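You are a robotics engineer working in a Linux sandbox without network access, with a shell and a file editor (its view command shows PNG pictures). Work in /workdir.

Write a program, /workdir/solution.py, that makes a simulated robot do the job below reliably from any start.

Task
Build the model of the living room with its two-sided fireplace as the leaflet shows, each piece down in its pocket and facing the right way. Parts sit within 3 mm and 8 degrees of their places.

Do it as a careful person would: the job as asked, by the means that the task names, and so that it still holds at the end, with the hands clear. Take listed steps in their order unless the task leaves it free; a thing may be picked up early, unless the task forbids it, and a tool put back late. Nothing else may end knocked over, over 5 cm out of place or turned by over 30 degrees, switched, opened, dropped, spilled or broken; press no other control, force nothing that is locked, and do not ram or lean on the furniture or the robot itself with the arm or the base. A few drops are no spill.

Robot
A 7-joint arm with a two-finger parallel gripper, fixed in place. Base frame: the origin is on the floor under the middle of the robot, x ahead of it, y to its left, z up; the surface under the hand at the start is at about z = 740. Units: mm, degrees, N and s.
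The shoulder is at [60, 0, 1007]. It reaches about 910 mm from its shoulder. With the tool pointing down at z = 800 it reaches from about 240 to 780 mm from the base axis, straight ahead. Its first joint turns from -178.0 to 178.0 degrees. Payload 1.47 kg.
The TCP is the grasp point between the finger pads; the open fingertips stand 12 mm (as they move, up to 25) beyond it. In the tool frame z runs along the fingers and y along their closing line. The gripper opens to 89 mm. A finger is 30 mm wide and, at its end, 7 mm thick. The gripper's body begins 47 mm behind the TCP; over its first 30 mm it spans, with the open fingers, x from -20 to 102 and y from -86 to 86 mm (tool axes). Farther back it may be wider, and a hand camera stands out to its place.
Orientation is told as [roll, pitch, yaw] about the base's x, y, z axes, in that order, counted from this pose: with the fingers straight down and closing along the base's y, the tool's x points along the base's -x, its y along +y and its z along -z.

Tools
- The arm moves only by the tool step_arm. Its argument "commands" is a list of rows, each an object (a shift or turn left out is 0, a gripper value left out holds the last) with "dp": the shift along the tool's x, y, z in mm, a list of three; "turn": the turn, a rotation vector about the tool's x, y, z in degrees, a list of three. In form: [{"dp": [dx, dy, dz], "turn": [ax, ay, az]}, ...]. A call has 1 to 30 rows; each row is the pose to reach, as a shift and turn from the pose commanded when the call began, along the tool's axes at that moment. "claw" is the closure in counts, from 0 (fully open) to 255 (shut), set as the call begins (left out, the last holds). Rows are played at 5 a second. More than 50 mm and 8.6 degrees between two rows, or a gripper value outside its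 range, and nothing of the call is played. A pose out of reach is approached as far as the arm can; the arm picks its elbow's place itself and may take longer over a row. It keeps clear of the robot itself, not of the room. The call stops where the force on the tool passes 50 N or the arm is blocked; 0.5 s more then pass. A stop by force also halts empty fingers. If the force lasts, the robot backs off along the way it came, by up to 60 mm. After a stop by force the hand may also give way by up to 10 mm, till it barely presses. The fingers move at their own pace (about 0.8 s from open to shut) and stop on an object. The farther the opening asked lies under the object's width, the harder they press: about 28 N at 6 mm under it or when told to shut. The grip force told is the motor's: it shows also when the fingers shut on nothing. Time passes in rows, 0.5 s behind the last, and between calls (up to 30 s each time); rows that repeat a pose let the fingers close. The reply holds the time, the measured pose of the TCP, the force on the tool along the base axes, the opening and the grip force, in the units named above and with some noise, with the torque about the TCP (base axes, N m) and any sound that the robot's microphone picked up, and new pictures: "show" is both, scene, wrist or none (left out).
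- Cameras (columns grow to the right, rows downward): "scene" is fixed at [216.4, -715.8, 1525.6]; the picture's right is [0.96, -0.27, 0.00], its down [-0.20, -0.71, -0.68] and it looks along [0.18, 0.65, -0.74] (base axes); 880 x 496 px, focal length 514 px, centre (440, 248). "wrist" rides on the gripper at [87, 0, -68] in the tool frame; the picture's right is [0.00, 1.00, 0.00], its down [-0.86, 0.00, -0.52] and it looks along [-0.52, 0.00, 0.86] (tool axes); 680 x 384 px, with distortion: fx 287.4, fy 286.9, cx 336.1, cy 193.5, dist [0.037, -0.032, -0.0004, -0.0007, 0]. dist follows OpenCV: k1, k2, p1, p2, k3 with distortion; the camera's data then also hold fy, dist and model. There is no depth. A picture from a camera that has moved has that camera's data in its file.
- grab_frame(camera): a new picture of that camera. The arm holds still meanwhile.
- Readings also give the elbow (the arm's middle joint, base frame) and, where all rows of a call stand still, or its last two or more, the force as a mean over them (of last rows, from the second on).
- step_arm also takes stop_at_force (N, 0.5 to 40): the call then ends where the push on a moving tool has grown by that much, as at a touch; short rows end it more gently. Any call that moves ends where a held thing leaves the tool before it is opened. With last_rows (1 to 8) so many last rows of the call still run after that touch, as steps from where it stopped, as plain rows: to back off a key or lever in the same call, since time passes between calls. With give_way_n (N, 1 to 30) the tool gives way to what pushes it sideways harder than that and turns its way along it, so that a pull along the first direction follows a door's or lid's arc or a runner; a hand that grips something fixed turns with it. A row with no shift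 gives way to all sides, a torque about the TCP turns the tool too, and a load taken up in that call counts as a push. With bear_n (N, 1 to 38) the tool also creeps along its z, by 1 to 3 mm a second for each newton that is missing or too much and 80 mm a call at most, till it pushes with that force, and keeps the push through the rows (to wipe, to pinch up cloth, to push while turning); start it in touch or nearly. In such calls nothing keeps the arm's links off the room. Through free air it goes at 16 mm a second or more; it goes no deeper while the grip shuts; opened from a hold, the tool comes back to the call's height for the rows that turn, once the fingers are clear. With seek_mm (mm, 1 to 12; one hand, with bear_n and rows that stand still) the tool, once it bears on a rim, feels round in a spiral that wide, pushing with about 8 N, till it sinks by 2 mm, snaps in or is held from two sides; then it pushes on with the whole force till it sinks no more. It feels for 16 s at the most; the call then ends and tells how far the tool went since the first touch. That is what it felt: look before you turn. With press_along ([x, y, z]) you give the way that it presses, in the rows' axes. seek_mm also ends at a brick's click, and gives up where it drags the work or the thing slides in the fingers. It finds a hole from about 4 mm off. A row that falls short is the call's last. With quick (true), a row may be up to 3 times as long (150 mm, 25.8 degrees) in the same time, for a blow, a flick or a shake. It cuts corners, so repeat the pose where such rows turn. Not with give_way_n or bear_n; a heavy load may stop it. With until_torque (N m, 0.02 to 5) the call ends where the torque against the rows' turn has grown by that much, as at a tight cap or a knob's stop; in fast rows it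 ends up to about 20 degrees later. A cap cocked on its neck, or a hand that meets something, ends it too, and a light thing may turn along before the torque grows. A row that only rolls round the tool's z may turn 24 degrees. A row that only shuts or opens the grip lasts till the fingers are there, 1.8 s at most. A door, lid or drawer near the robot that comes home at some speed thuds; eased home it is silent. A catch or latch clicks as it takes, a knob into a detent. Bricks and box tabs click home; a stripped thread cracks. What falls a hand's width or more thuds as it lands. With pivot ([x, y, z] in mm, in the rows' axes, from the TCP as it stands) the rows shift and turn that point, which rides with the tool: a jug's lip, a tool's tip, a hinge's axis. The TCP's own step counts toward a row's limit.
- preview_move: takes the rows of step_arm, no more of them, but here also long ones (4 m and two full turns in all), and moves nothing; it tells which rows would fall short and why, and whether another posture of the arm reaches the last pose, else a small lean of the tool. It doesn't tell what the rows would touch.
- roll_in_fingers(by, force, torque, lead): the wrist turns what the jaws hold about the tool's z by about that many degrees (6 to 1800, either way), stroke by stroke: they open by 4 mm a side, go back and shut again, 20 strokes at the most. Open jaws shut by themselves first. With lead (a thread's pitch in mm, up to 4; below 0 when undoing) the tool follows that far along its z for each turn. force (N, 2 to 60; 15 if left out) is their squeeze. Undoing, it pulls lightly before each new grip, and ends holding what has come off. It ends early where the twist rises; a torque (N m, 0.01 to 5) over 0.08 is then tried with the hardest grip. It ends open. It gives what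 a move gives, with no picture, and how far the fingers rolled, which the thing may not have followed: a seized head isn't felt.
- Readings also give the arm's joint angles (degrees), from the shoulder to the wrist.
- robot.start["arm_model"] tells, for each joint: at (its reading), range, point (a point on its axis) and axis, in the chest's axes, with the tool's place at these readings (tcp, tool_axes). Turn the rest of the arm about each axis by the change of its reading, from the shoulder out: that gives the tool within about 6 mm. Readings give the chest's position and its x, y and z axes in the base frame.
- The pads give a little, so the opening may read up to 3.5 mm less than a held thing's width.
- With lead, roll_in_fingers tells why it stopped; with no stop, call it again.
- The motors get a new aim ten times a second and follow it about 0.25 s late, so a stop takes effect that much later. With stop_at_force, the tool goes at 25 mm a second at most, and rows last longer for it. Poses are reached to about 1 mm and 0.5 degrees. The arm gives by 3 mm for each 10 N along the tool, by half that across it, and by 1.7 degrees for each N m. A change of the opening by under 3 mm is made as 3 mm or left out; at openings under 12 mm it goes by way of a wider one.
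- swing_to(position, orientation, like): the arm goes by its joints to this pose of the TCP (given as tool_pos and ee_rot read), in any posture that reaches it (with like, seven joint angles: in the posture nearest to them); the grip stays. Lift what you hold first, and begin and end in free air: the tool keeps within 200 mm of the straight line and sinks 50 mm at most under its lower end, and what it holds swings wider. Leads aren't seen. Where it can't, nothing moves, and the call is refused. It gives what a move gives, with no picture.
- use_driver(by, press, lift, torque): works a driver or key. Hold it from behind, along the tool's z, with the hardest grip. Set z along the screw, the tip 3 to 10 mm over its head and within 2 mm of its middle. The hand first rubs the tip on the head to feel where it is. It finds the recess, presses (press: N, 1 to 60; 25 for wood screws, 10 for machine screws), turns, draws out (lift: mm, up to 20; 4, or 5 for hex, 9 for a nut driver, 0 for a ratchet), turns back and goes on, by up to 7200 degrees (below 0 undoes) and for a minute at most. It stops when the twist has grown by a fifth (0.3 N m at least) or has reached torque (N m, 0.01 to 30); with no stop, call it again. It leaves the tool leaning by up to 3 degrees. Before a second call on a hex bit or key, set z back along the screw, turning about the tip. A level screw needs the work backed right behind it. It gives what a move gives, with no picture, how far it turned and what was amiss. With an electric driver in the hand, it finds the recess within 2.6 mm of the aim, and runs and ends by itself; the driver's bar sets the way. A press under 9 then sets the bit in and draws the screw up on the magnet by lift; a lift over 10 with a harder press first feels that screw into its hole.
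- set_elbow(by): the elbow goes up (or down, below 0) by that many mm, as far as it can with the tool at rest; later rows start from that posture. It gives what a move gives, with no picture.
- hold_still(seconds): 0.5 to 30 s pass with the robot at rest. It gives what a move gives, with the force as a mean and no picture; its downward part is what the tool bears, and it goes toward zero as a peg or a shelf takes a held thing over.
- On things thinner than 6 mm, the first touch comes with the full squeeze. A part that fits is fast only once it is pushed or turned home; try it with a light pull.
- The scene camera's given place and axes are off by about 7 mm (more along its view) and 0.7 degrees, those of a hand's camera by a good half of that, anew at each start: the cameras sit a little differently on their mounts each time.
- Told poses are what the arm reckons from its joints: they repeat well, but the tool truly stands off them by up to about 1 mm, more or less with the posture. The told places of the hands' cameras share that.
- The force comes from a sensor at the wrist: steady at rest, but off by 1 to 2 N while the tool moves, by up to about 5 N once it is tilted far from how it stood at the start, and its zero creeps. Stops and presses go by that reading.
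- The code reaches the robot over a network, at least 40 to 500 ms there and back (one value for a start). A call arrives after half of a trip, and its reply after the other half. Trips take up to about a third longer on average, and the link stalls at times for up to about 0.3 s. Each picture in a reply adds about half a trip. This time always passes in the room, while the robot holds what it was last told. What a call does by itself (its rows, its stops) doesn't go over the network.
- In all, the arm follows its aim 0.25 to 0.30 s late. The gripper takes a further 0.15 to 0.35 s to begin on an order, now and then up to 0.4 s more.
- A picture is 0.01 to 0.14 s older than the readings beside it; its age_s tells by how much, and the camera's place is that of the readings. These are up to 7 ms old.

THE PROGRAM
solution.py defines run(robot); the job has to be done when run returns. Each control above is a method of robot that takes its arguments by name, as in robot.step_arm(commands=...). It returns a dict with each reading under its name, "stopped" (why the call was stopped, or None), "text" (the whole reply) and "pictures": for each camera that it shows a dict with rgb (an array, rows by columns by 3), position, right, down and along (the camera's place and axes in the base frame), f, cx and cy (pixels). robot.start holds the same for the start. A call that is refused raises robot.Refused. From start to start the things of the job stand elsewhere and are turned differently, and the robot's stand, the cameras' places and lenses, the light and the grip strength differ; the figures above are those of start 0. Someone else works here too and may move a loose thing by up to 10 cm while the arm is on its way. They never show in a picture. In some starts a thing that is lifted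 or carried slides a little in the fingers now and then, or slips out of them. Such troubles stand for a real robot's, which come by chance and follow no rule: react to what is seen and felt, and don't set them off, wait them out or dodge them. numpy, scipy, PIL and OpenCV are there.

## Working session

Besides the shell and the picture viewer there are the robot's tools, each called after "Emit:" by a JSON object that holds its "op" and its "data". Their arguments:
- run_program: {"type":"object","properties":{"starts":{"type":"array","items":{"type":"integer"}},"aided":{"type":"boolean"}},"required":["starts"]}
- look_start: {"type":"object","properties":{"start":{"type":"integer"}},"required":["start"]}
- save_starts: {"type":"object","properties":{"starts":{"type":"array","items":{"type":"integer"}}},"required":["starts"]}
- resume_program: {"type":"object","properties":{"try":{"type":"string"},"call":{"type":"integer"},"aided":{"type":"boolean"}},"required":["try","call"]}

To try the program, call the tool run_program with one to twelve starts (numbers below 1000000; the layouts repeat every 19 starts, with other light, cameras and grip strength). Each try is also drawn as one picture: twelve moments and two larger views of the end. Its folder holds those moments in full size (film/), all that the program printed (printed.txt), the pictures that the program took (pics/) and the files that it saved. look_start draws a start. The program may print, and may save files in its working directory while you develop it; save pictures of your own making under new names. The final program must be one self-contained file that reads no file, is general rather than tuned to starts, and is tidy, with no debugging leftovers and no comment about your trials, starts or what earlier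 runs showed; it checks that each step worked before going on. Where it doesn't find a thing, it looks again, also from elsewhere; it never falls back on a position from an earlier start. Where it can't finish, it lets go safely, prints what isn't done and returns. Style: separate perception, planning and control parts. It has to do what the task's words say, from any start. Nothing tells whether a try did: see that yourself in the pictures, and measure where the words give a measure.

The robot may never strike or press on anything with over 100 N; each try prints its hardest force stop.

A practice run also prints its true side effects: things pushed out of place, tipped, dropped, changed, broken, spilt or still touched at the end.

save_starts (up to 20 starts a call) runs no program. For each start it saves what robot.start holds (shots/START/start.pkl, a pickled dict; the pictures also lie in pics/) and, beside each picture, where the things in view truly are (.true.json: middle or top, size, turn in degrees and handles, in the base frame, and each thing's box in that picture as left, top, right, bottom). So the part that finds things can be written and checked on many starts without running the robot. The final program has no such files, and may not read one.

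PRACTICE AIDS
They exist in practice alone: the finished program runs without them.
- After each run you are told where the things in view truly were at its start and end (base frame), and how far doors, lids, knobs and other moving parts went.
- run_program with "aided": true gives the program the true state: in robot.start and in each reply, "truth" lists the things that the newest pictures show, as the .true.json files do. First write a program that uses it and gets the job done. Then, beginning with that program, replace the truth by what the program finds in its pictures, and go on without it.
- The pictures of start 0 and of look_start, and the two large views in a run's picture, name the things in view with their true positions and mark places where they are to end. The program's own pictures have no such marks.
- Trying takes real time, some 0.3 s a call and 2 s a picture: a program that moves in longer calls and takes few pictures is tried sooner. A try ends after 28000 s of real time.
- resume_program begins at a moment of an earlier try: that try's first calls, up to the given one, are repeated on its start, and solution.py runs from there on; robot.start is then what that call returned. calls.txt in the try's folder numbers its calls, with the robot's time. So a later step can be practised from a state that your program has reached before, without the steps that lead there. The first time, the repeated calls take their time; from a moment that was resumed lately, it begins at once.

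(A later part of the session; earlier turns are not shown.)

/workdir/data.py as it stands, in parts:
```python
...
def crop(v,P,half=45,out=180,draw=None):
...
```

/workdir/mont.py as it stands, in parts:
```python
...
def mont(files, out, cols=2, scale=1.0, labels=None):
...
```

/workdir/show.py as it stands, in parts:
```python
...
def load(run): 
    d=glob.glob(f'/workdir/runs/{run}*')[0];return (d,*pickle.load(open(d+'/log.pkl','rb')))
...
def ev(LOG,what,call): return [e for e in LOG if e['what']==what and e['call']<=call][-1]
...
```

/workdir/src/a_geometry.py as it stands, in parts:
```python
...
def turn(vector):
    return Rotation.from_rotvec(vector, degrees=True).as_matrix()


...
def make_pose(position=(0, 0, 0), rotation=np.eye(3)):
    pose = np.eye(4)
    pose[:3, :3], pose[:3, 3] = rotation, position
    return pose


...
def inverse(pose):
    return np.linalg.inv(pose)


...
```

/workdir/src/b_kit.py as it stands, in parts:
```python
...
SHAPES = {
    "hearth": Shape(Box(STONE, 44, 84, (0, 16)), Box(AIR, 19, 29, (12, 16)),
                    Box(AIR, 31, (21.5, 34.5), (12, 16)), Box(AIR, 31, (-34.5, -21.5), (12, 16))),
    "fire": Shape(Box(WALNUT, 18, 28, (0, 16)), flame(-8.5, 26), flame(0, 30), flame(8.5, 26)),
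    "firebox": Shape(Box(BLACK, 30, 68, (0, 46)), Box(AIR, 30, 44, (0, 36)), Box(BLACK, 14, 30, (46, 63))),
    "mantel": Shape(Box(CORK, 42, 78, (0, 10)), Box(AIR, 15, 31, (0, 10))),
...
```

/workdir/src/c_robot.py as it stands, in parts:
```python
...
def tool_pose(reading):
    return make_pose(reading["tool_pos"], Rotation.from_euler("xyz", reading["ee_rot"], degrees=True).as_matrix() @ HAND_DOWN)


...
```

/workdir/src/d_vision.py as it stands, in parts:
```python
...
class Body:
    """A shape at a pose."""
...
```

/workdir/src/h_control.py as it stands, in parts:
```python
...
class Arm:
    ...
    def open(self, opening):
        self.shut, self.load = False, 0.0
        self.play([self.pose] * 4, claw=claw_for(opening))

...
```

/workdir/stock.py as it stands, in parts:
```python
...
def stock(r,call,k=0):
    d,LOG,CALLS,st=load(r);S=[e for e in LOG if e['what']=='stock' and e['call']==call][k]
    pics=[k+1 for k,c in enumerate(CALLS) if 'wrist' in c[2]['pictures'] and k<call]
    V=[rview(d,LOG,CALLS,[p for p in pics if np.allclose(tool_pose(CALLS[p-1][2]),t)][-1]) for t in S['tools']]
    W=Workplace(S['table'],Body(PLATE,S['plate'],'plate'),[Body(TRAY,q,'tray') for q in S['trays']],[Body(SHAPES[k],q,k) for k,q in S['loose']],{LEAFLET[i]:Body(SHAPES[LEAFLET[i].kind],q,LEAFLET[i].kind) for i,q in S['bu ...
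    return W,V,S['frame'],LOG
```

```bash
cd /workdir && cat src/h_control.py
```

```text
# ======================================================================================
# Control: the arm
# ======================================================================================


class Setback(Exception):
    """A step went wrong in a way that a fresh look and a new try may mend."""


class Arm:
    """Plays planned poses on the robot and keeps its latest reading."""

    def __init__(self, robot):
        self.robot, self.reading = robot, robot.start
        self.shut, self.load = False, 0.0  # whether the fingers press, and the width of the piece that they hold
        self.cramped = False  # whether it has fallen short of a pose since it was last in a good posture

    @property
    def pose(self):
        return tool_pose(self.reading)

    @property
    def opening(self):
        return self.reading["gripper_width"]

    def call(self, control, **arguments):
        try:
            self.reading = control(**arguments)
        except self.robot.Refused as refusal:
            raise Setback(f"a move was refused ({refusal})") from refusal

    def play(self, poses, look=False, **options):
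        """One call of step_arm; True if nothing stopped it."""
        steps = inverse(self.pose) @ np.array(poses)
        rows = [{"dp": step[:3, 3].tolist(), "turn": turn_vector(step[:3, :3]).tolist()} for step in steps]
        self.call(self.robot.step_arm, commands=rows, show="wrist" if look else "none", **options)
        stopped = self.reading["stopped"] or ""
        if self.load and (self.opening < self.load - 3 or "left the tool" in stopped):
            self.load = 0.0
            raise Setback("the piece slipped in the fingers or out of them")
        return not stopped

    def limber_up(self):
        """Turns the wrist away from its limit and raises the elbow, the posture that all plans assume."""
        spin = np.clip(self.reading["joint angles"][6], -75, 75)
        self.follow(glide(self.pose, nudged(self.pose, np.r_[0, 0, 0, spin * UP])))
        self.call(self.robot.set_elbow, by=150)

    def swing(self, goal, joints):
        """Rises to the goal's height, then goes there by the joints."""
        self.creep(at_height(self.pose, goal[2, 3]), 5, 8)
        orientation = Rotation.from_matrix(goal[:3, :3] @ HAND_DOWN).as_euler("xyz", degrees=True)
        self.cramped = False
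        self.call(self.robot.swing_to, position=goal[:3, 3].tolist(), orientation=orientation.tolist(), like=joints.tolist())

    def follow(self, path, look=False, **options):
        """Along the path, in as many calls as it needs, with a picture at the end if wanted."""
        path = list(path) + [path[-1]] * (3 if look else 1)
        while path:
            turned = Rotation.from_matrix(np.array(path)[:30, :3, :3] @ self.pose[:3, :3].T).magnitude()
            count = int(np.argmax(np.r_[turned > np.radians(165), True]))
            count -= 4 * (0 < len(path) - count < 4)
            if not self.play(path[:count], look and count == len(path), **options):
                return False
            if np.abs(twist_between(self.pose, path[count - 1]) / [8, 8, 8, 3, 3, 3]).max() > 1:
                self.cramped = True
                return False
            path = path[count:]
        return True

    def creep(self, goal, step, force, look=False):
        """Straight to the goal in rows of that length; False if a touch ended the move."""
        return self.follow(glide(self.pose, goal, step=step), look, stop_at_force=force)

    def align(self, goal):
        """Takes out what is left between the pose and a goal close by, as far as the arm's smallest step allows."""
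        for _ in range(3):
            if np.all(np.abs(twist_between(self.pose, goal)) < [0.5, 0.5, 1.5, 0.5, 0.5, 0.35]):
                break
            self.follow(glide(self.pose, goal, step=5))

    def ease_in(self):
        """Pushes lightly downward and gives way sideways, so that a rim's bevel guides the piece; then eases off."""
        self.play([self.pose] * 12, bear_n=5, give_way_n=1, press_along=(self.pose[:3, :3].T @ -UP).tolist())
        self.play([shifted(self.pose, UP * np.clip(self.reading["force"][2] / 2.5 - 0.5, 0, 2))])

    def grip(self):
        self.shut = True
        self.play([self.pose] * 4, look=True, claw=255)

    def open(self, opening):
        self.shut, self.load = False, 0.0
        self.play([self.pose] * 4, claw=claw_for(opening))

    def let_go(self, floor):
        """Lowers whatever the fingers still hold till it rests, opens them a little, and rises."""
        self.load = 0.0
        self.play([self.pose] * 3)
        if self.shut and self.opening > 2:
            self.creep(at_height(self.pose, floor + tip_length(self.opening)), 2, 2.5)
            self.open(opening_for(self.opening))
        self.shut = False
        self.creep(shifted(self.pose, 60 * UP), 5, 8)


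def claw_for(opening):
    return int(round(255 * (1 - opening / FULL_OPENING)))


# ======================================================================================
# Control: looking round
# ======================================================================================

# Rows of target x and y on the table, bearing, angle from the vertical and distance of the camera.
PLATE_STATIONS = [(-100, -45, 0, 31, 250), (100, 45, 0, 31, 250), (100, -45, 180, 31, 250), (-100, 45, 180, 31, 250),
                  (0, 0, 90, 31, 260), (0, 0, 270, 31, 260), (0, 0, 45, 4, 250), (0, 0, 225, 4, 250),
                  (0, 0, 170, 52, 280), (0, 0, 330, 52, 280)]
TRAY_PLACES = {-1: (-345, -10), 1: (345, -10)}
PLATE_PLACE = (0, -10)
TALLEST_LOOSE = max(shape.high[2] for shape in SHAPES.values()) + TRAY_FLOOR


def stations_round(x, y, turned, distance):
    return [(x, y, bearing + turned, 31, distance) for bearing in range(0, 360, 60)] + [(x, y, turned, 3, distance + 10)]


class Scout:
    """Moves the camera round and keeps the knowledge of the workplace up to date."""

    def __init__(self, arm):
        self.arm, self.mount, self.gain = arm, np.eye(4), 1.0
        self.workplace = self.navigator = None
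        self.kinematics = Kinematics(arm.reading)
        self.camera = inverse(arm.pose) @ self.view().pose
        self.bearings = itertools.count(0, 25)
        self.unfound = []  # the kinds that the latest survey did not find

    def view(self):
        return View(self.arm.reading, mount=self.mount, gain=self.gain)

    def terrain(self, *without):
        return Terrain(self.workplace.table, self.workplace.bodies(*without))

    def fly(self, goal, opening):
        """Takes the empty hand to the goal, if it can over all that may stand about unseen, and takes a picture."""
        terrain, points = self.terrain(), hand_points(max(opening, opening_for(self.arm.opening - 2 * FINGER_GAP)))
        for option in (terrain.raised(self.workplace.table[2, 3] + TALLEST_LOOSE), terrain):
            if path := self.navigator.route(option, self.arm.pose, goal, points, laden=False):
                return self.arm.follow(path, look=True, claw=claw_for(opening))
        return False

    def regain_posture(self):
        bearing = heading(self.arm.pose[:3, 3])
        goal = make_pose(430 * direction(bearing) + (self.workplace.table[2, 3] + 260) * UP, hand_turn(bearing + 180))
        self.arm.swing(goal, self.kinematics.solve([goal])[0][0])

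    def visit(self, stations):
        """Readings with pictures from those of the stations that the arm can get to."""
        if self.arm.cramped or not self.navigator.reaches([self.arm.pose]):
            self.regain_posture()
        terrain = self.terrain().raised(self.workplace.table[2, 3] + TALLEST_LOOSE)
        tour = self.navigator.tour(terrain, self.camera, self.workplace.table, stations, self.arm.pose)
        return [self.arm.reading for pose in tour if self.fly(pose, FULL_OPENING)]

    def lay_out(self, plate):
        table = flat_pose(*plate[:2, 3], plate[2, 3] - PLATE_SIZE[2], heading(plate[:3, 0]))
        self.workplace = Workplace(table, Body(PLATE, plate, "plate"))
        self.navigator = Navigator(self.kinematics, table)

    def find_plate(self):
        """Finds the plate from afar, then measures it, and with it the camera's mount and colours, from close by."""
        views = [View(self.arm.reading, "scene"), self.view()]
        centre = np.array([450, 0, TABLE_HEIGHT + PLATE_SIZE[2]])
        self.arm.limber_up()
        for _ in range(3):
            plate, _ = search_plate(views, centre, 520, np.arange(0, 360, 4), 5)
            plate, _ = search_plate(views, plate[:3, 3], 30, heading(plate[:3, 0]) + np.arange(-4, 4, 0.5), 2.5)
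            self.lay_out(plate)
            readings = self.visit(PLATE_STATIONS)
            if calibration := calibrate([View(reading) for reading in readings], plate):
                self.mount, plate = calibration
                self.gain = white_balance([View(reading, mount=self.mount) for reading in readings], plate)
                self.camera = self.camera @ self.mount
                note("cal", mount=self.mount, gain=self.gain, plate=plate)  # DEBUG
                return self.lay_out(plate)
            views += [View(reading) for reading in readings]
        raise Setback("the plate was not found")

    def views_of(self, place, distance=320):
        """Views from all round a place on the table, each time from new bearings."""
        readings = self.visit(stations_round(*place, next(self.bearings), distance))
        if len(readings) < 3:
            raise Setback("the camera could not be brought round the place")
        return [View(reading, mount=self.mount, gain=self.gain) for reading in readings]

    def take_stock(self, seen):
        """Brings the workplace up to date by the views of some places."""
        workplace = self.workplace
        patches = [(views, workplace.table @ flat_pose(*place, 0)) for place, views in seen.items()]
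        for views, frame in patches:
            note("stock", frame=frame, loose=[(b.kind, b.pose) for b in workplace.loose], built=[(LEAFLET.index(s), b.pose) for s, b in workplace.built.items()], trays=[b.pose for b in workplace.trays], plate=workplace.plate.pose, table=workplace.table, tools=[v.tool for v in views], missing=workplace.missing())  # DEBUG
            workplace.review(views, frame)
        workplace.search(patches)
        note("searched", missing=workplace.missing())  # DEBUG

    def survey(self):
        """Finds the trays and the pieces in and beside them, and looks over the plate if some are still missing."""
        workplace = self.workplace
        seen = {place: self.views_of(place) for place in TRAY_PLACES.values()}
        workplace.trays = [tray for side, place in TRAY_PLACES.items() if (tray := find_tray(seen[place], workplace.table, side))]
        self.take_stock(seen)
        if workplace.missing():
            self.inspect(PLATE_PLACE)
        self.unfound = workplace.missing()

    def inspect(self, place):
        self.take_stock({place: self.views_of(place, 280)})

    def look_about(self):
        """Looks round where the hand is, and farther if that leaves a piece missing."""
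        self.inspect(tuple(np.clip(apply(inverse(self.workplace.table), self.arm.pose[:3, 3])[:2], [-420, -110], [420, 50])))
        if Counter(self.workplace.missing()) - Counter(self.unfound):
            self.survey()


# ======================================================================================
# Control: taking a piece and putting it down
# ======================================================================================

# Where, beside the place as it is seen, the piece is offered to it in turn.
OFFERS = [0 * UP] * 2 + [1.7 * direction(angle) for angle in (0, 180, 60, 240, 120, 300)]


class Handler:
    """Carries out one transfer, checking by sight and touch as it goes."""

    def __init__(self, scout, planner, transfer):
        self.scout, self.arm, self.workplace = scout, scout.arm, scout.workplace
        self.planner, self.transfer, self.piece = planner, transfer, transfer.piece
        self.opening, self.grip = opening_for(transfer.width), inverse(transfer.grasp)
        self.terrain, self.imprint = planner.terrain, None

    @property
    def others(self):
        return self.workplace.bodies(self.piece)

    @property
    def load_points(self):
        points = Body(self.piece.shape, self.grip).points
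        return np.vstack([hand_points(self.opening), points[thinned(points, 4)]])

    @staticmethod
    def above(terrain, tool, points, least):
        """The pose over the given one at which the points clear the terrain round them."""
        return shifted(tool, UP * max(least, CLEARANCE + 1 - terrain.headroom(tool[None], points, MARGIN)[0, 0]))

    def sight_piece(self, views):
        """Refits the piece where it stands, and gives the pose from which to grip it."""
        piece = self.piece
        before = piece.pose  # DEBUG
        piece.pose = fit_pose(piece.shape, piece.pose, views, self.others, [2, 2, 0.3, 0.1, 0.1, 2], (6, 4, 3, 2, 2))
        note("sight", kind=piece.kind, pose=piece.pose, moved=twist_between(before, piece.pose), credit=credit(piece, views[-1:], self.others))  # DEBUG
        if credit(piece, views[:1], self.others) < DOUBTFUL:
            raise Setback("the piece is not where it was")
        return nearest_twin(piece.shape, piece.pose, self.transfer.source) @ self.transfer.grasp

    def take(self, check_neighbours):
        piece = self.piece
        hover = self.above(self.terrain.plus(piece), self.transfer.source @ self.transfer.grasp, hand_points(self.opening), 60)
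        if not self.scout.fly(hover, self.opening):
            raise Setback("the way to the piece is not free")
        views = [self.scout.view()]
        tool = self.sight_piece(views)
        if check_neighbours and any(self.workplace.shows_gone(other, views) for other in self.workplace.loose if other is not piece):
            raise Setback("another piece has been moved")
        self.arm.align(at_height(tool, hover[2, 3]))
        if not self.arm.creep(shifted(tool, 4 * UP), 5, 4, look=True):
            raise Setback("the fingers met something")
        tool = self.sight_piece(views + [self.scout.view()])
        if not self.arm.creep(tool, 1, 3):
            note("floor")  # DEBUG
            self.arm.follow([shifted(self.arm.pose, UP)])
        self.arm.grip()
        if not -4.5 < self.arm.opening - self.transfer.width < 2.5:
            raise Setback("the fingers did not close on the piece")
        self.arm.load, view = self.arm.opening, self.scout.view()
        self.imprint = Imprint(piece.shape, nearest_twin(piece.shape, piece.pose, self.transfer.source), view, self.others)
        self.grip = inverse(view.tool) @ self.imprint.pose_in(view)
        note("closed", kind=piece.kind, width=self.arm.opening, want=self.transfer.width, grip=self.grip, seen=nearest_twin(piece.shape, piece.pose, self.transfer.source), off=twist_between(inverse(self.transfer.grasp), self.grip), marks=self.imprint.marks.count)  # DEBUG
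        if not self.arm.creep(shifted(self.arm.pose, 12 * UP), 3, 8):
            raise Setback("the piece is caught")

    def sight_grip(self):
        """Refits the piece in the fingers; False if it has shifted so that its pose is in doubt."""
        view = self.scout.view()
        share = self.imprint.follow(view)
        self.piece.pose = self.imprint.pose_in(view)
        self.grip = inverse(view.tool) @ self.piece.pose
        note("grip", kind=self.piece.kind, grip=self.grip, share=share, width=self.arm.opening)  # DEBUG
        return share > 0.33

    def carry(self, target, least):
        """Brings the piece, low and slowly, to stand over the target, and gives the height of the tool there."""
        hover = self.above(self.terrain, target @ inverse(self.grip), self.load_points, least)
        path = self.scout.navigator.route(self.terrain, self.arm.pose, hover, self.load_points, laden=True)
        if not path or not self.arm.follow(path, look=True):
            raise Setback("the way with the piece is not free")
        return hover[2, 3]

    def tool_for(self, target):
        """The tool's pose that puts the piece, as it is held now, at the target."""
        tool = nearest_twin(self.piece.shape, target, self.piece.pose) @ inverse(self.grip)
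        if self.terrain.headroom(tool[None], hand_points(self.opening), 0)[0, 0] < 0:
            raise Setback("there is no room for the hand as it holds the piece now")
        return tool

    def sight_place(self, step):
        """Refits the piece, the plate and what is to bear the piece, and gives the tool's pose for the place."""
        workplace, view = self.workplace, self.scout.view()
        if not self.sight_grip():
            raise Setback("the piece has turned in the fingers")
        plate, support = workplace.plate, workplace.support(step)
        before = workplace.place(step)  # DEBUG
        frame = make_pose(workplace.place(step)[:3, 3])
        pose = fit_pose(PLATE, plate.pose, [view], workplace.pieces(), [1, 1, 0.5, 0.1, 0.1, 0.5], (5, 3, 2, 2), frame)
        note("plate", support=edge_support(PLATE, pose, [view], workplace.pieces()))  # DEBUG
        if edge_support(PLATE, pose, [view], workplace.pieces())[0] < 0.35:
            raise Setback("the plate is not where it was")
        workplace.move_plate(pose)
        if support is not plate:
            freedom = [0.4, 0.4, 0.05, 0.02, 0.02, 0.7]
            support.pose = fit_pose(support.shape, support.pose, [view], workplace.bodies(support), freedom, (3, 2, 2))
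        note("place", plate=plate.pose, place=workplace.place(step), moved=twist_between(before, workplace.place(step)), support=edge_support(support.shape, support.pose, [view], workplace.bodies(support)))  # DEBUG
        return self.tool_for(workplace.place(step))

    def sinks_in(self, step, tool, offset):
        """Lowers the piece from just over the rim; True if it went all the way down."""
        self.arm.align(shifted(tool, offset + (step.depth + 2.5) * UP))
        err = twist_between(tool, self.arm.pose)  # DEBUG
        self.arm.creep(shifted(tool, offset - 6 * UP), 0.8, 2.5)
        first = self.arm.pose[2, 3] - tool[2, 3]  # DEBUG
        if self.arm.pose[2, 3] - tool[2, 3] > 1.2:
            self.arm.ease_in()
        note("insert", kind=step.kind, first=first, left=self.arm.pose[2, 3] - tool[2, 3], err=err, force=self.arm.reading["force"])  # DEBUG
        return self.arm.pose[2, 3] - tool[2, 3] < min(step.depth - 2.6, 2.4)

    def insert(self, step):
        workplace = self.workplace
        height = self.carry(self.transfer.target, step.depth + 20)
        tool = self.sight_place(step)
        self.arm.align(at_height(tool, height))
        for offset in OFFERS:
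            if not self.arm.creep(shifted(tool, (step.depth + 3) * UP), 4, 4, look=True):
                self.arm.follow([shifted(self.arm.pose, 4 * UP)], look=True)
            tool = self.sight_place(step)
            if self.sinks_in(step, tool, offset):
                break
            self.arm.follow([at_height(self.arm.pose, tool[2, 3] + step.depth + 3)])
        else:
            raise Setback("the piece does not go in")
        self.release(workplace.place(step))
        workplace.loose.remove(self.piece)
        workplace.built[step] = self.piece
        if workplace.shows_unseated(step, [self.scout.view()]):
            raise Setback("the piece does not seem to sit in its place")

    def set_down(self, target):
        height = self.carry(target, 25)
        self.sight_grip()
        tool = self.tool_for(target)
        self.arm.align(at_height(tool, height))
        self.arm.creep(shifted(tool, 4 * UP), 4, 3)
        self.arm.creep(shifted(tool, -6 * UP), 0.8, 2)
        self.release(target)
        piece = self.piece
        piece.pose = fit_pose(piece.shape, piece.pose, [self.scout.view()], self.others, [2, 2, 0.1, 0.1, 0.1, 3], (6, 4, 3, 2, 2))
        if credit(piece, [self.scout.view()], self.others) < DOUBTFUL:
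            raise Setback("the piece did not stay as it was put")

    def release(self, target):
        """Opens the fingers, lifts the hand clear and takes a picture."""
        self.piece.pose = nearest_twin(self.piece.shape, target, self.piece.pose)
        self.arm.open(self.opening)
        clear = self.above(self.terrain.plus(self.piece), self.arm.pose, hand_points(self.opening), 45)
        if not self.arm.creep(clear, 5, 6, look=True):
            raise Setback("the fingers met something as they rose")

    def retreat(self):
        """Gets rid of the piece as gently as can be, and leaves it to be found anew."""
        if self.arm.load:
            with suppress(Setback):
                self.arm.creep(shifted(self.arm.pose, 12 * UP), 3, 8)
                spot = self.planner.put_by(inverse(self.grip), self.transfer.width)
                self.set_down(self.transfer.source if spot is None else spot)
        if self.piece in self.workplace.loose:
            self.workplace.loose.remove(self.piece)
        self.arm.let_go(self.workplace.ground(self.arm.pose[:3, 3]))

    def carry_out(self, check_neighbours):
        try:
            self.take(check_neighbours)
            if self.transfer.step:
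                self.insert(self.transfer.step)
            else:
                self.set_down(self.transfer.target)
        except Setback:
            self.retreat()
            raise


# ======================================================================================
# Control: the job
# ======================================================================================

TRIES_PER_STEP = 14


class Builder:
    """Works through the leaflet, and looks afresh whenever something goes wrong."""

    def __init__(self, robot):
        self.scout = Scout(Arm(robot))
        self.shunned = []  # poses of the tool that have not led to a good grip
        self.just_looked = False

    def planner(self, piece):
        return GraspPlanner(self.scout.kinematics, self.scout.camera, self.scout.workplace, piece, self.shunned)

    def open_steps(self):
        workplace = self.scout.workplace
        return [step for step in LEAFLET if not workplace or step not in workplace.built]

    def advance(self, step):
        """Makes the next transfer for the step; surveys the table anew if none can be planned."""
        workplace = self.scout.workplace
        transfer = next_transfer(self.planner, workplace, step)
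        if not transfer:
            note("setback", why="no transfer " + step.kind)  # DEBUG
            self.just_looked = True
            return self.scout.survey()
        note("plan", kind=transfer.piece.kind, cost=transfer.cost, total=transfer.total, final=bool(transfer.step), width=transfer.width, lean=angle_between((transfer.source @ transfer.grasp)[:3, 2], -UP), grasp=transfer.grasp, source=transfer.source, target=transfer.target)  # DEBUG
        workplace.loosen(transfer.piece)
        try:
            Handler(self.scout, self.planner(transfer.piece), transfer).carry_out(check_neighbours=not self.just_looked)
            self.just_looked = False
        except Setback as setback:
            print(f"{transfer.piece.kind}: {setback}; looking again")
            note("setback", why=transfer.piece.kind + ": " + str(setback))  # DEBUG
            self.shunned.append(transfer.source @ transfer.grasp)
            self.just_looked = True
            self.scout.look_about()

    def build(self):
        self.scout.find_plate()
        tries = Counter()
        while steps := self.open_steps():
            tries[steps[0]] += 1
            if tries[steps[0]] > TRIES_PER_STEP:
                raise Setback(f"the {steps[0].kind} could not be brought to its place")
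            try:
                self.advance(steps[0])
                if not self.open_steps():
                    self.scout.inspect(PLATE_PLACE)
            except Setback as setback:
                print(f"A look failed: {setback}")


def run(robot):
    builder = Builder(robot)
    try:
        builder.build()
        print("The model is built.")
    except Setback as setback:
        print(f"Stopped: {setback}. Not in place: {', '.join(step.kind for step in builder.open_steps()) or 'nothing known'}.")
```

```bash
cd /workdir && for f in build.py dev/log.py ed.py stock.py det.py scat.py brief.py seq.py lib.py data.py; do echo "#### $f"; cat $f; done; ls runs | tail -20; ls runs/018_start36 | head; ls runs/018_start36/pics | wc -l
```

```text
#### build.py
import glob,sys
s=''.join(open(f).read() for f in sorted(glob.glob('/workdir/src/*.py')))
if len(sys.argv)==1: s=''.join(l for l in s.splitlines(True) if '# DEBUG' not in l)
for f in sys.argv[1:]: s+='\n\n'+open(f).read()
open('/workdir/solution.py','w').write(s.rstrip()+'\n')
#### dev/log.py
import pickle, traceback, time
LOG, CALLS = [], []
def note(what, **kw): LOG.append(dict(what=what, call=len(CALLS), cpu=time.process_time(), **kw))
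class Proxy:
    def __init__(self, robot):
        self._r = robot; self.start = robot.start; self.Refused = robot.Refused
    def __getattr__(self, name):
        f = getattr(self._r, name)
        def g(**kw):
            t0=time.time()
            try: r = f(**kw)
            except self.Refused as e: note('refused', kw=kw, why=str(e)); raise
            s = dict(r); s['wall']=(t0,time.time()); s['pictures'] = {c: {k: v for k, v in p.items() if k != 'rgb'} for c, p in (r.get('pictures') or {}).items()}
            CALLS.append((name, kw, s)); return r
        return g
_run = run
def run(robot):
    try: _run(Proxy(robot))
    except Exception: print(len(CALLS), ' '.join(l.strip() for l in traceback.format_exc().splitlines() if 'File' in l or l[0]!=' ')[-260:], CALLS[-1][2]['stopped'])
    finally: pickle.dump((LOG, CALLS, robot.start), open('log.pkl', 'wb'))
#### ed.py
def sub(f,a,b,n=1):
    f='/workdir/src/'+f;s=open(f).read();assert s.count(a)>=1,(f,a);open(f,'w').write(s.replace(a,b,n))
def between(f,a,b,new):
    f='/workdir/src/'+f;s=open(f).read();i=s.index(a);j=s.index(b,i) if b else len(s);open(f,'w').write(s[:i]+new+s[j:])
#### stock.py
from show import *
from data import crop
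def stock(r,call,k=0):
    d,LOG,CALLS,st=load(r);S=[e for e in LOG if e['what']=='stock' and e['call']==call][k]
    pics=[k+1 for k,c in enumerate(CALLS) if 'wrist' in c[2]['pictures'] and k<call]
    V=[rview(d,LOG,CALLS,[p for p in pics if np.allclose(tool_pose(CALLS[p-1][2]),t)][-1]) for t in S['tools']]
    W=Workplace(S['table'],Body(PLATE,S['plate'],'plate'),[Body(TRAY,q,'tray') for q in S['trays']],[Body(SHAPES[k],q,k) for k,q in S['loose']],{LEAFLET[i]:Body(SHAPES[LEAFLET[i].kind],q,LEAFLET[i].kind) for i,q in S['built']})
    return W,V,S['frame'],LOG
#### det.py
from data import *
import sys,lib
OLD=found()
for i in map(int,sys.argv[1:]):
    V,p,table=scene(i);T=[true_pose(t) for t in truth(i) if t['name'] in NAMES];t=time.time()
    W=Workplace(table,Body(PLATE,p,'plate'));W.trays=[find_tray(V[s],table,s) for s in (-1,1)]
    C=[];lib.note=lambda w,**e:C.append(e) if w=='candidate' else None
    W.search([(V[s],table@flat_pose(*TRAY_PLACES[s],0)) for s in (-1,1)])
    out=[]
    for b in W.loose:
        c=[twist_between(q,nearest_twin(b.shape,b.pose,q)) for n,q in OLD[i][0] if n==b.kind];e=min(c,key=lambda e:np.linalg.norm(e[:3])) if c else np.full(6,99)
        tilt=angle_between(b.pose[:3,2],UP);bad=np.abs(e).max()>1.3
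        n=[x for x in C if x['pose'] is b.pose][-1]
        if bad or tilt>.2 or n['credit']<.56 or n['tumbled']: out.append(f"   {b.kind} {'T' if n['tumbled'] else 'U'} {n['first']:.2f} {n['credit']:.2f} tilt {tilt:.1f} {e.round(1) if bad else ''}")
    print(i,'missing',W.missing(),round(time.time()-t),'s; best rejected',max([(round(x['credit'],2),x['kind']) for x in C if not x['taken']],default=None));print('\n'.join(out),flush=True)
    pickle.dump(([(b.kind,b.pose) for b in W.loose],[b.pose for b in W.trays]),open(f'/workdir/o1/det{i}.pkl','wb'))
import resource;print('MB',resource.getrusage(0).ru_maxrss//1024)
#### scat.py
from show import *
from data import NAMES,crop
def scatter(r):
    S=pickle.load(open(f'/workdir/runs/{r}/scatter.pkl','rb'));s=S[0]
    W=Workplace(s['table'],Body(PLATE,s['plate'],'plate'),[Body(TRAY,q,'tray') for q in s['trays']],[Body(SHAPES[k],q,k) for k,q in s['loose']],{LEAFLET[i]:Body(SHAPES[LEAFLET[i].kind],q,LEAFLET[i].kind) for i,q in s['built']})
    seen={s['place']:[View(x,mount=s['mount'],gain=s['gain']) for x in s['readings']] for s in S}
    T=[]
    for x in reversed([x for s in S for x in s['readings']]):
        tr=x['truth']
        for t in (tr if isinstance(tr,list) else sum(tr.values(),[])):
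            if t['name'] in NAMES and not any(k==NAMES[t['name']] and np.linalg.norm(c-t['centre'])<40 for k,c,_ in T): T.append((NAMES[t['name']],np.array(t['centre']),t['tilt']))
    return W,seen,T
if __name__=='__main__':
  import lib
  for r in sys.argv[1:]:
    W,seen,T=scatter(r);print('==',r);t=time.time()
    def nt(what,**e):
        if what=='candidate':
            b=Body(SHAPES[e['kind']],e['pose']);d,tl=min([(np.linalg.norm(b.middle-c),tl) for k,c,tl in T if k==e['kind']]+[(999,0)])
            if e['taken'] or d<15 or e['credit']>.3: print(f"  {'T' if e['tumbled'] else 'U'} {'TAKEN' if e['taken'] else '-'} {e['kind']} {e['first']:.2f}>{e['credit']:.2f} d{d:.0f} tilt {angle_between(b.pose[:3,2],UP):.0f}/{tl}  {time.time()-t:.0f}s",flush=True)
    lib.note=nt
    W.search([(V,W.table@flat_pose(*p,0)) for p,V in seen.items()])
    print('missing',[(k,[apply(inverse(W.table),c).round(0).tolist() for kk,c,_ in T if kk==k]) for k in W.missing()])
    pickle.dump([(b.kind,b.pose) for b in W.loose],open(f'/workdir/runs/{r}/found.pkl','wb'))
  import resource;print('MB',resource.getrusage(0).ru_maxrss//1024)
#### brief.py
from show import *
for r in sys.argv[1:]:
    d,LOG,CALLS,st=load(r);print('==',r,len(CALLS));out=[];plain=0
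    for e in LOG:
        w=e['what'];c=e['call']
        if w=='plan': out.append(f"[{c} {e['kind'][:7]}{'' if e['final'] else '>park'}"+(f" lean{e['lean']:.0f}" if e['lean']>20 else '')+']')
        if w=='setback' and c>20: out.append(f"\n  {c} SETBACK {e['why']}")
        if w=='candidate' and e['taken'] and c>40: out.append(f"FOUND({e['kind']} {e['credit']:.2f} tilt{angle_between(e['pose'][:3,2],UP):.0f} {apply(inverse(ev(LOG,'stock',c)['table']),apply(e['pose'],SHAPES[e['kind']].middle)).round()})")
        if w=='searched' and e['missing']: out.append(f"MISSING {e['missing']}")
        if w=='seated' and e['amount']>30 and (e['seated']<.33 or e['displaced']): out.append(f"UNSEATED?({c} {e['kind']} n{e['views']} a{e['amount']:.0f} s{e['seated']:.2f} f{e['free']:.2f} r{e['raised']:.1f} {e['off'].round(1)})")
        if w=='gone' and e['amount']>20 and e['credit']<.28: out.append(f"GONE?({c} {e['kind']} a{e['amount']:.0f} {e['credit']:.2f})")
        if w=='sight' and e['credit']<.3: out.append(f"SIGHT({c} {e['credit']:.2f})")
        if w=='held' and (e['slid']>e['kept']+.08 or e['kept']<.5): out.append(f"SLID({c} {e['kept']:.2f}>{e['slid']:.2f} {e['by'][[0,2,4]].round(1)})")
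        if w=='insert' and e['left']>1.4: out.append(f"LEFT({c} {e['left']:.1f})")
    print(' '.join(out))
#### seq.py
from show import *
d,LOG,CALLS,st=load(sys.argv[1]);a,b=map(int,sys.argv[2:4]);ims=[];lab=[];table=ev(LOG,'stock',9999)['table']
for c in range(a,b+1):
    n,kw,r=CALLS[c-1];t=inverse(table)@tool_pose(r)
    print(c,round(r['time_s']),len(kw.get('commands',[])),{k:v for k,v in kw.items() if k not in('commands','show','press_along')},t[:3,3].round(1),'yaw',round(split_turn(t[:3,:3])[0]),'lean',round(angle_between(t[:3,2],-UP)),'w',r['gripper_width'],'F',r['force'],r['stopped'] or '',[l for l in r['text'].splitlines() if 'sound' in l or 'reach' in l])
    if 'wrist' in r['pictures']: ims.append(np.clip(rview(d,LOG,CALLS,c).image,0,255)[...,::-1].astype(np.uint8));lab.append(c)
if ims: mont(ims[:12],'v/a.png',3,.65,lab)
#### lib.py
import glob,sys,types
_m=sys.modules[__name__]
for _f in sorted(glob.glob('/workdir/src/*.py')): exec(compile(open(_f).read(),_f,'exec'),globals())
import pickle,json,time
from mont import mont
np.set_printoptions(precision=2,suppress=True,linewidth=170)
def note(*a,**k): pass
#### data.py
from lib import *
import os
def log(i): return pickle.load(open([f for f in glob.glob(f'/workdir/runs/00[789]_start{i}/log.pkl')][0],'rb'))
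def truth(i):
    T={}
    for c in ('scene','wrist'):
        for t in json.load(open(f'/workdir/shots/{i}/pics/000_{c}.true.json'))['things']: T[(t['name'],tuple(t['centre']))]=t
    return list(T.values())
CAL=pickle.load(open('/workdir/cal.pkl','rb')) if os.path.exists('/workdir/cal.pkl') else {}
def views(i):
    m,p=CAL[i];L=log(i)
    return {tag:[View(r,mount=m) for r in L if r['tag']==tag] for tag in ('plate',-1,1)},p
def crop(v,P,half=45,out=180,draw=None):
    c=v.project(np.array(P,float));s=out/(2*half*v.scale_at(np.array(P,float)))
    M=np.array([[s,0,out/2-s*c[0]],[0,s,out/2-s*c[1]]])
    im=np.clip(cv2.warpAffine(v.image,M,(out,out),flags=cv2.INTER_CUBIC),0,255)[:,:,::-1].astype(np.uint8).copy()
    for b,col in draw or []:
        cs=visible_contours(v,b.shape,b.pose,[])
        for q in v.project(apply(b.pose,cs.point))*s+M[:,2]:
            if 0<=q[0]<out-1 and 0<=q[1]<out-1: im[int(q[1]+.5),int(q[0]+.5)]=col
    return im
NAMES={'model hearth':'hearth','model log fire':'fire','model firebox':'firebox','model mantel':'mantel','model chimney':'chimney','model sofa corner':'corner','model sofa seat':'seat','model coffee table':'coffee table','model media unit':'media unit','model television':'television','model ottoman':'ottoman','model armchair':'armchair','model pedestal table':'pedestal','model vase':'vase','model window seat':'window','model floor lamp':'lamp','model potted plant':'plant'}
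def true_pose(t):
    n=NAMES[t['name']];return n,flat_pose(*t['centre'][:2],t['foot_top_z'][0],t['yaw']+180*(n in('seat','corner','armchair')))
def scene(i):
    m,p=CAL[i];L=log(i);g=white_balance([View(r,mount=m) for r in L[:7]],p)
    V={tag:[View(r,mount=m,gain=g) for r in L if r['tag']==tag] for tag in ('plate',-1,1)}
    table=flat_pose(*p[:2,3],p[2,3]-20,heading(p[:3,0]))
    return V,p,table
def found():
    R={}
    for f in ('d1.pkl','d2.pkl'): R.update(pickle.load(open('/workdir/'+f,'rb')))
    return R
def u8(a): return np.clip(a,0,255)[...,::-1].astype(np.uint8).copy()
012_start0
013_start0
014_start2
014_start4
014_start5
014_start6
014_start7
014_start8
015_start2
015_start3
015_start6
015_start8
016_start0
016_start5
016_start9
017_start19
018_start2
018_start22
018_start36
018_start8
calls.txt
film
film.png
log.pkl
pics
printed.txt
solution.py
612
```

```bash
cd /workdir && du -sh runs/018_*/pics runs/017*/pics; df -h /workdir | tail -1; cat show.py; export OMP_NUM_THREADS=1 OPENBLAS_NUM_THREADS=1; python3 brief.py 018_start36 | cut -c1-900 | head -30
```

```text
60M	runs/018_start2/pics
56M	runs/018_start22/pics
110M	runs/018_start36/pics
55M	runs/018_start8/pics
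91M	runs/017_start19/pics
/dev/vda        252G  2.6G   79G   4% /
from lib import *
import sys
def load(run): 
    d=glob.glob(f'/workdir/runs/{run}*')[0];return (d,*pickle.load(open(d+'/log.pkl','rb')))
def fmt(v):
    if isinstance(v,np.ndarray): return str(v.round(2)) if v.ndim==1 else None
    if isinstance(v,(float,np.floating)): return f'{v:.2f}'
    if isinstance(v,tuple): return ' '.join(map(fmt,v))
    if isinstance(v,list) and len(v)>7: return None
    if isinstance(v,list) and v and isinstance(v[0],np.ndarray): return None
    return str(v)
def rview(d,LOG,CALLS,call):
    cal=[e for e in LOG if e['what']=='cal'][0];r=dict(CALLS[call-1][2]);p=dict(r['pictures']['wrist'])
    p['rgb']=cv2.imread(sorted(glob.glob(d+'/pics/*_wrist.png'),key=lambda f:int(f.split('/')[-1].split('_')[0]))[sum('wrist' in c[2]['pictures'] for c in CALLS[:call])])[...,::-1];r['pictures']={'wrist':p}
    return View(r,mount=cal['mount'],gain=cal['gain'])
def draw(v,bodies,s=1.4):
    im=cv2.resize(np.clip(v.image,0,255)[...,::-1].astype(np.uint8),None,fx=s,fy=s,interpolation=cv2.INTER_CUBIC)
    for b in bodies:
        cs=visible_contours(v,b.shape,b.pose,[o for o in bodies if o is not b])
        for q in (v.project(apply(b.pose,cs.point))+.5)*s: cv2.circle(im,(int(q[0]),int(q[1])),0,(0,255,0),1)
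    return im
def ev(LOG,what,call): return [e for e in LOG if e['what']==what and e['call']<=call][-1]
if __name__=='__main__':
    d,LOG,CALLS,st=load(sys.argv[1]);a,b=(int(x) for x in sys.argv[2:4]);only=sys.argv[4:]
    for e in LOG:
        if a<=e['call']<=b and (not only or e['what'] in only): print(e['call'],e['what'],' '.join(f'{k}={fmt(v)}' for k,v in e.items() if k not in('what','call') and fmt(v)))
== 018_start36 669
[26 hearth] [41 fire] [53 firebox] [70 mantel] SLID(76 0.27>0.89 [-0.   2.3  0. ]) [85 chimney] [97 corner] [110 seat] [125 seat] [143 media u] 
  153 SETBACK media unit: the piece slipped in the fingers or out of them FOUND(media unit 0.82 tilt0 [-351.   90.   18.]) [160 media u] [175 coffee ] [191 televis] [207 armchai] [219 armchai] [235 ottoman] [246 ottoman] [259 pedesta] [269 vase>park] SLID(276 0.16>0.69 [-0.   3.8  0. ]) [280 vase>park lean53] [291 vase] [304 window] SLID(311 0.09>0.09 [ 0.  -0.7 -0. ]) 
  317 SETBACK window: the piece has turned in the fingers UNSEATED?(324 television n7 a386 s0.05 f0.09 r-1.1 [-0.7 -0.2 -2.5 -2.5  0.8 -0.5]) FOUND(plant 0.68 tilt87 [-297.  117.   18.]) FOUND(television 0.71 tilt97 [-104.  148.    6.]) FOUND(window 0.40 tilt115 [  -0. -165.   16.]) [324 coffee >park] SLID(331 0.37>0.47 [ 0.  -0.9 -0. ]) [335 coffee ] [346 coffee >park] [357 coffee ] [375 coffee >park] [386 coffee ] [397 coffee >park] [411 coffee ] [425 coffee >park] [440 coffee ] [454 coffee >park] [469 coffee ] [481 coffee >park] [494 coffee ] [508 coffee >park] [525 coffee ] [538 coffee >park] [553 coffee ] [566 coffee >park] [580 coffee ] 
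  590 SETBACK coffee table: the piece slipped in the fingers or out of them FOUND(coffee table 0.79 tilt0 [-389.    7.   17.]) [597 coffee ] 
  606 SETBACK coffee table: the piece slipped in the fingers or out of them FOUND(coffee table 0.79 tilt0 [-375.   19.   17.]) [613 coffee ] [629 coffee >park] GONE?(630 window a161 0.27) [642 coffee ] [658 coffee >park]
```

```bash
cd /workdir && export OMP_NUM_THREADS=1 OPENBLAS_NUM_THREADS=1; mkdir -p keep && for r in 018_start36 018_start2 018_start8 018_start22; do cp -r runs/$r/pics keep/$r; done
sed -i "s#sorted(glob.glob(d+'/pics/\*_wrist.png'),#sorted(glob.glob(d+'/pics/*_wrist.png') or glob.glob(d.replace('/runs/','/keep/')+'/*_wrist.png'),#" show.py
python3 seq.py 018_start36 304 317; python3 show.py 018_start36 304 317
```

```text
304 923 13 {'stop_at_force': 6} [131.6 -18.9 133.6] yaw -144 lean 0 w 29.6 F [-0.1, 0.5, 0.7]  []
305 927 12 {'claw': 198} [269.7 116.2 122.8] yaw 178 lean 0 w 19.5 F [0.1, 0.6, 0.8]  []
306 931 16 {'stop_at_force': 4} [270.1 116.1  61.2] yaw 178 lean 0 w 19.5 F [0.1, 0.3, 0.8]  []
307 933 6 {'stop_at_force': 3} [270.1 116.5  58.9] yaw 178 lean 0 w 19.9 F [0.0, 0.5, 1.3] stopped in row 6: the force on the tool changed by as much as was asked; the commanded pose now lies on the row's line, as far along as the tool got []
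308 934 2 {} [270.1 116.2  59.8] yaw 178 lean 0 w 19.5 F [0.1, 0.3, 0.8]  []
309 936 4 {'claw': 255} [270.  116.2  59.8] yaw 178 lean 0 w 10.1 F [0.4, 0.4, 0.9]  []
310 938 6 {'stop_at_force': 8} [270.7 116.6  71.8] yaw 178 lean 0 w 10.1 F [0.1, 0.5, -0.2]  []
311 942 14 {} [105.7 109.9  99.4] yaw 180 lean 1 w 10.1 F [0.8, -2.0, 6.5]  []
312 944 6 {'stop_at_force': 8} [103.3 108.8 106.4] yaw 180 lean 0 w 10.1 F [0.0, 0.3, 0.1]  []
313 950 30 {} [-223.6   21.5   91.1] yaw -135 lean 1 w 10.1 F [0.1, -0.6, 1.9] stopped in row 23: the force on the tool passed its limit at 50 N (the readings are from after the stop); the commanded pose is now the measured one []
314 951 3 {} [-223.7   21.6   91.1] yaw -135 lean 1 w 10.1 F [-0.1, -0.6, 0.8]  []
315 952 26 {'stop_at_force': 2.5} [-223.5   21.6   90.8] yaw -135 lean 1 w 10.1 F [0.2, -0.8, 0.6] stopped in row 3: the force on the tool changed by as much as was asked; the commanded pose now lies on the row's line, as far along as the tool got []
316 954 4 {'claw': 198} [-224.    21.7   91. ] yaw -135 lean 1 w 20.4 F [0.1, 0.4, 0.9]  []
317 958 14 {'stop_at_force': 8} [-224.3   21.2  150.5] yaw -135 lean 1 w 20.4 F [0.0, 0.3, 0.3]  []
304 seated cpu=97.50 kind=vase amount=37.12 seated=0.52 free=0.53 displaced=False raised=0.84 off=[ 1.01  0.02  0.56  1.11 -1.13 -0.  ] views=1
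304 plan cpu=97.88 kind=window cost=2.37 total=2.37 final=True width=10.00 lean=0.00
305 sight cpu=97.95 kind=window moved=[-0.16  0.25  0.08  0.    0.12  0.06] credit=0.68
305 gone cpu=97.96 kind=plant amount=0.00 credit=0.00 support=0.00 at=[563.92 156.65 772.07]
305 gone cpu=97.96 kind=lamp amount=0.00 credit=0.00 support=0.00 at=[ 519.03 -500.18  781.53]
306 sight cpu=98.01 kind=window moved=[-0.19  0.03  0.12  0.    0.14 -0.02] credit=0.58
307 floor cpu=98.01
309 closed cpu=98.04 kind=window width=10.10 want=10.00 off=[-0.37  0.86  2.93 -0.3  -0.27 -0.37] marks=189
311 held cpu=98.20 kept=0.09 slid=0.09 by=[ 0.    0.15 -0.74  0.05 -0.    0.4 ] moved=[-0.01  0.17 -0.    0.07  0.    0.31]
311 grip cpu=98.20 kind=window share=0.09 width=10.10
317 setback cpu=98.55 why=window: the piece has turned in the fingers
```

View /workdir/v/a.png

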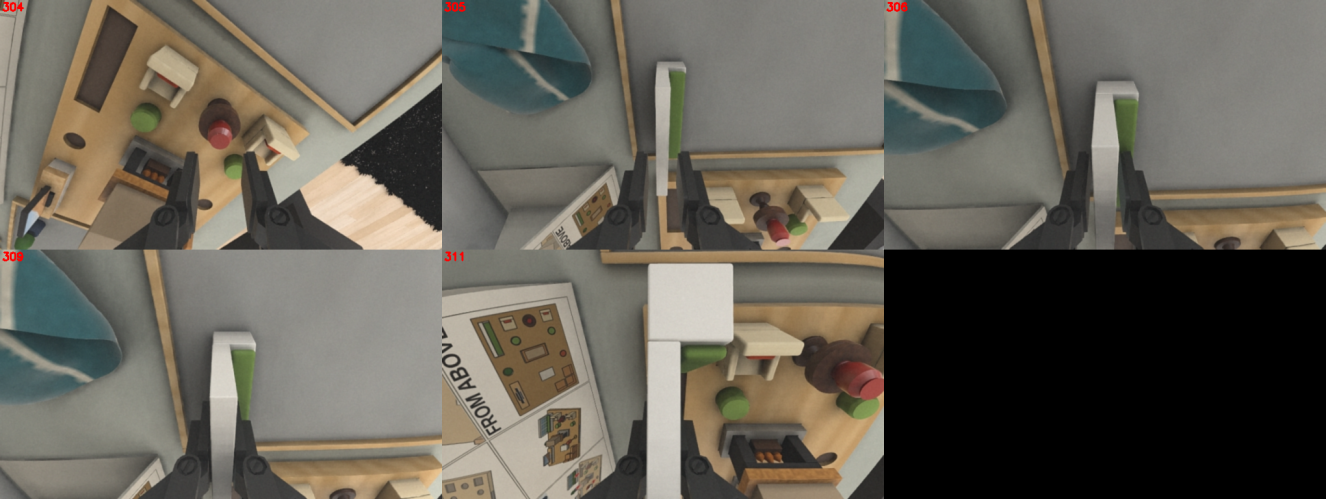

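```bash
cd /workdir && export OMP_NUM_THREADS=1 OPENBLAS_NUM_THREADS=1; cat > t.py <<'E'
from show import *
d,LOG,CALLS,st=load('018_start36');table=ev(LOG,'stock',9999)['table']
g=ev(LOG,'closed',309)['grip']
p0=tool_pose(CALLS[309][2])
for r in CALLS[310][1]['commands']:
    p=inverse(table)@p0@make_pose(r['dp'],turn(r['turn']));P=Body(SHAPES['window'],p@g).points
    print(p[:3,3].round(1),P.min(0).round(1),P.max(0).round(1))
print(CALLS[310][2]['text'])
print(CALLS[309][2]['text'])
print(CALLS[308][2]['ft_torque'],CALLS[311][2]['ft_torque'],CALLS[311][2]['force'])
print(g.round(2))
E
python3 t.py; ls runs/018_start36/film; grep -n "" runs/018_start36/calls.txt | sed -n 308,314p | cut -c1-200
```

```text
[270.7 116.6  81.4] [218.   93.1  26.5] [322.6 122.5 102.6]
[252.2 115.7  90.5] [199.5  92.5  35.6] [304.1 121.4 111.8]
[233.6 114.8  90.5] [181.1  91.8  35.6] [285.5 120.4 111.8]
[215.1 113.9  90.5] [162.6  91.1  35.6] [267.  119.4 111.7]
[196.6 113.   90.5] [144.1  90.4  35.7] [248.4 118.3 111.7]
[178.  112.2  90.5] [125.6  89.7  35.7] [229.9 117.3 111.7]
[159.5 111.3  90.5] [107.1  89.   35.7] [211.3 116.2 111.7]
[140.9 110.4  90.5] [88.6 88.3 35.7] [192.8 115.2 111.7]
[122.4 109.5  92. ] [70.2 87.6 37.1] [174.2 114.2 113.2]
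[103.9 108.6  94.5] [51.7 86.9 39.6] [155.7 113.1 115.7]
[103.9 108.6  94.5] [51.7 86.9 39.6] [155.7 113.1 115.7]
[103.9 108.6  94.5] [51.7 86.9 39.6] [155.7 113.1 115.7]
[103.9 108.6  94.5] [51.7 86.9 39.6] [155.7 113.1 115.7]
[103.9 108.6  94.5] [51.7 86.9 39.6] [155.7 113.1 115.7]
time_s: 942.1
tool_pos: [588.5, -197.9, 839.0]
ee_rot: [-0.6, 1.1, 93.2]
force: [0.8, -2.0, 6.5]
mean force: [0.63, -1.83, 6.15]
ft_torque: [-0.46, -0.02, -0.02]
gripper_width: 10.1
grip_force: 23.5
joint angles: [-20.8, 25.5, 0.6, 105.2, -1.4, 48.3, 67.4]
elbow: [222.0, -60.8, 1249.1]
joints allow a turn about the tool's z of: [140.0, -280.0]
chest position: [-0.1, -0.1, 1007.1]
chest axes: [[1.0, 0.0, 0.0001], [0.0, 1.0, 0.0], [-0.0001, 0.0, 1.0]]
time_s: 938.5
tool_pos: [605.8, -362.1, 811.4]
ee_rot: [0.3, 0.3, 91.9]
force: [0.1, 0.5, -0.2]
ft_torque: [-0.06, 0.03, -0.01]
gripper_width: 10.1
grip_force: 22.6
joint angles: [-33.1, 46.0, -0.5, 75.7, -0.1, 58.3, 54.7]
elbow: [267.0, -135.1, 1173.1]
joints allow a turn about the tool's z of: [140.0, -250.0]
chest position: [-0.0, -0.1, 1007.1]
chest axes: [[1.0, 0.0, 0.0], [0.0, 1.0, 0.0], [0.0, 0.0, 1.0]]
[-0.09, 0.0, -0.01] [0.02, 0.02, -0.02] [0.0, 0.3, 0.1]
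[[ 1.   -0.01  0.   -0.37]
 [-0.01 -1.   -0.01  8.86]
 [ 0.    0.01 -1.   54.79]
 [ 0.    0.    0.    1.  ]]
00_0s.png
01_66s.png
02_136s.png
03_217s.png
04_341s.png
05_472s.png
06_728s.png
07_958s.png
08_1207s.png
09_1588s.png
10_1882s.png
11_2223s.png
308:308 934.3 s step_arm
309:309 936.4 s step_arm
310:310 938.5 s step_arm
311:311 942.1 s step_arm
312:312 944.1 s step_arm
313:313 949.6 s step_arm
314:314 951.0 s step_arm
```

```bash
cd /workdir && export OMP_NUM_THREADS=1 OPENBLAS_NUM_THREADS=1; cat > t.py <<'E'
from stock import *
W,V,frame,LOG=stock('018_start36',324)
C=[e for e in LOG if e['what']=='candidate' and e['call']==324 and e['taken']]
W.built={s:b for s,b in W.built.items() if b.kind!='television'}
W.loose=[b for b in W.loose if b.kind=='lamp']+[Body(SHAPES[e['kind']],e['pose'],e['kind']) for e in C if e['kind']!='window']
print([(b.kind,(inverse(W.table)@b.pose).round(2)) for b in W.loose])
print(pickle.load(open('o1/win.pkl','rb')))
tv=W.loose[-1]
mont([crop(v,tv.middle,90,400,[(tv,(0,255,0))]) for v in V[:6]],'v/a.png',3,1)
E
python3 t.py
```

```text
[('lamp', array([[ -1.  ,   0.01,  -0.  , 402.91],
       [ -0.01,  -1.  ,   0.  ,  21.07],
       [ -0.  ,   0.  ,   1.  ,   4.95],
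       [  0.  ,   0.  ,   0.  ,   1.  ]])), ('plant', array([[  -0.02,    0.2 ,   -0.98, -270.15],
       [  -0.37,    0.91,    0.19,  111.49],
       [   0.93,    0.36,    0.06,   15.92],
       [   0.  ,    0.  ,    0.  ,    1.  ]])), ('television', array([[   1.  ,   -0.  ,   -0.  , -104.42],
       [  -0.  ,   -0.12,   -0.99,  170.69],
       [  -0.  ,    0.99,   -0.12,    8.88],
       [   0.  ,    0.  ,    0.  ,    1.  ]]))]
[[  1.     0.01   0.02 539.82]
 [ -0.02  -0.12   0.99  87.54]
 [  0.01  -0.99  -0.12 766.81]
 [  0.     0.     0.     1.  ]]
```

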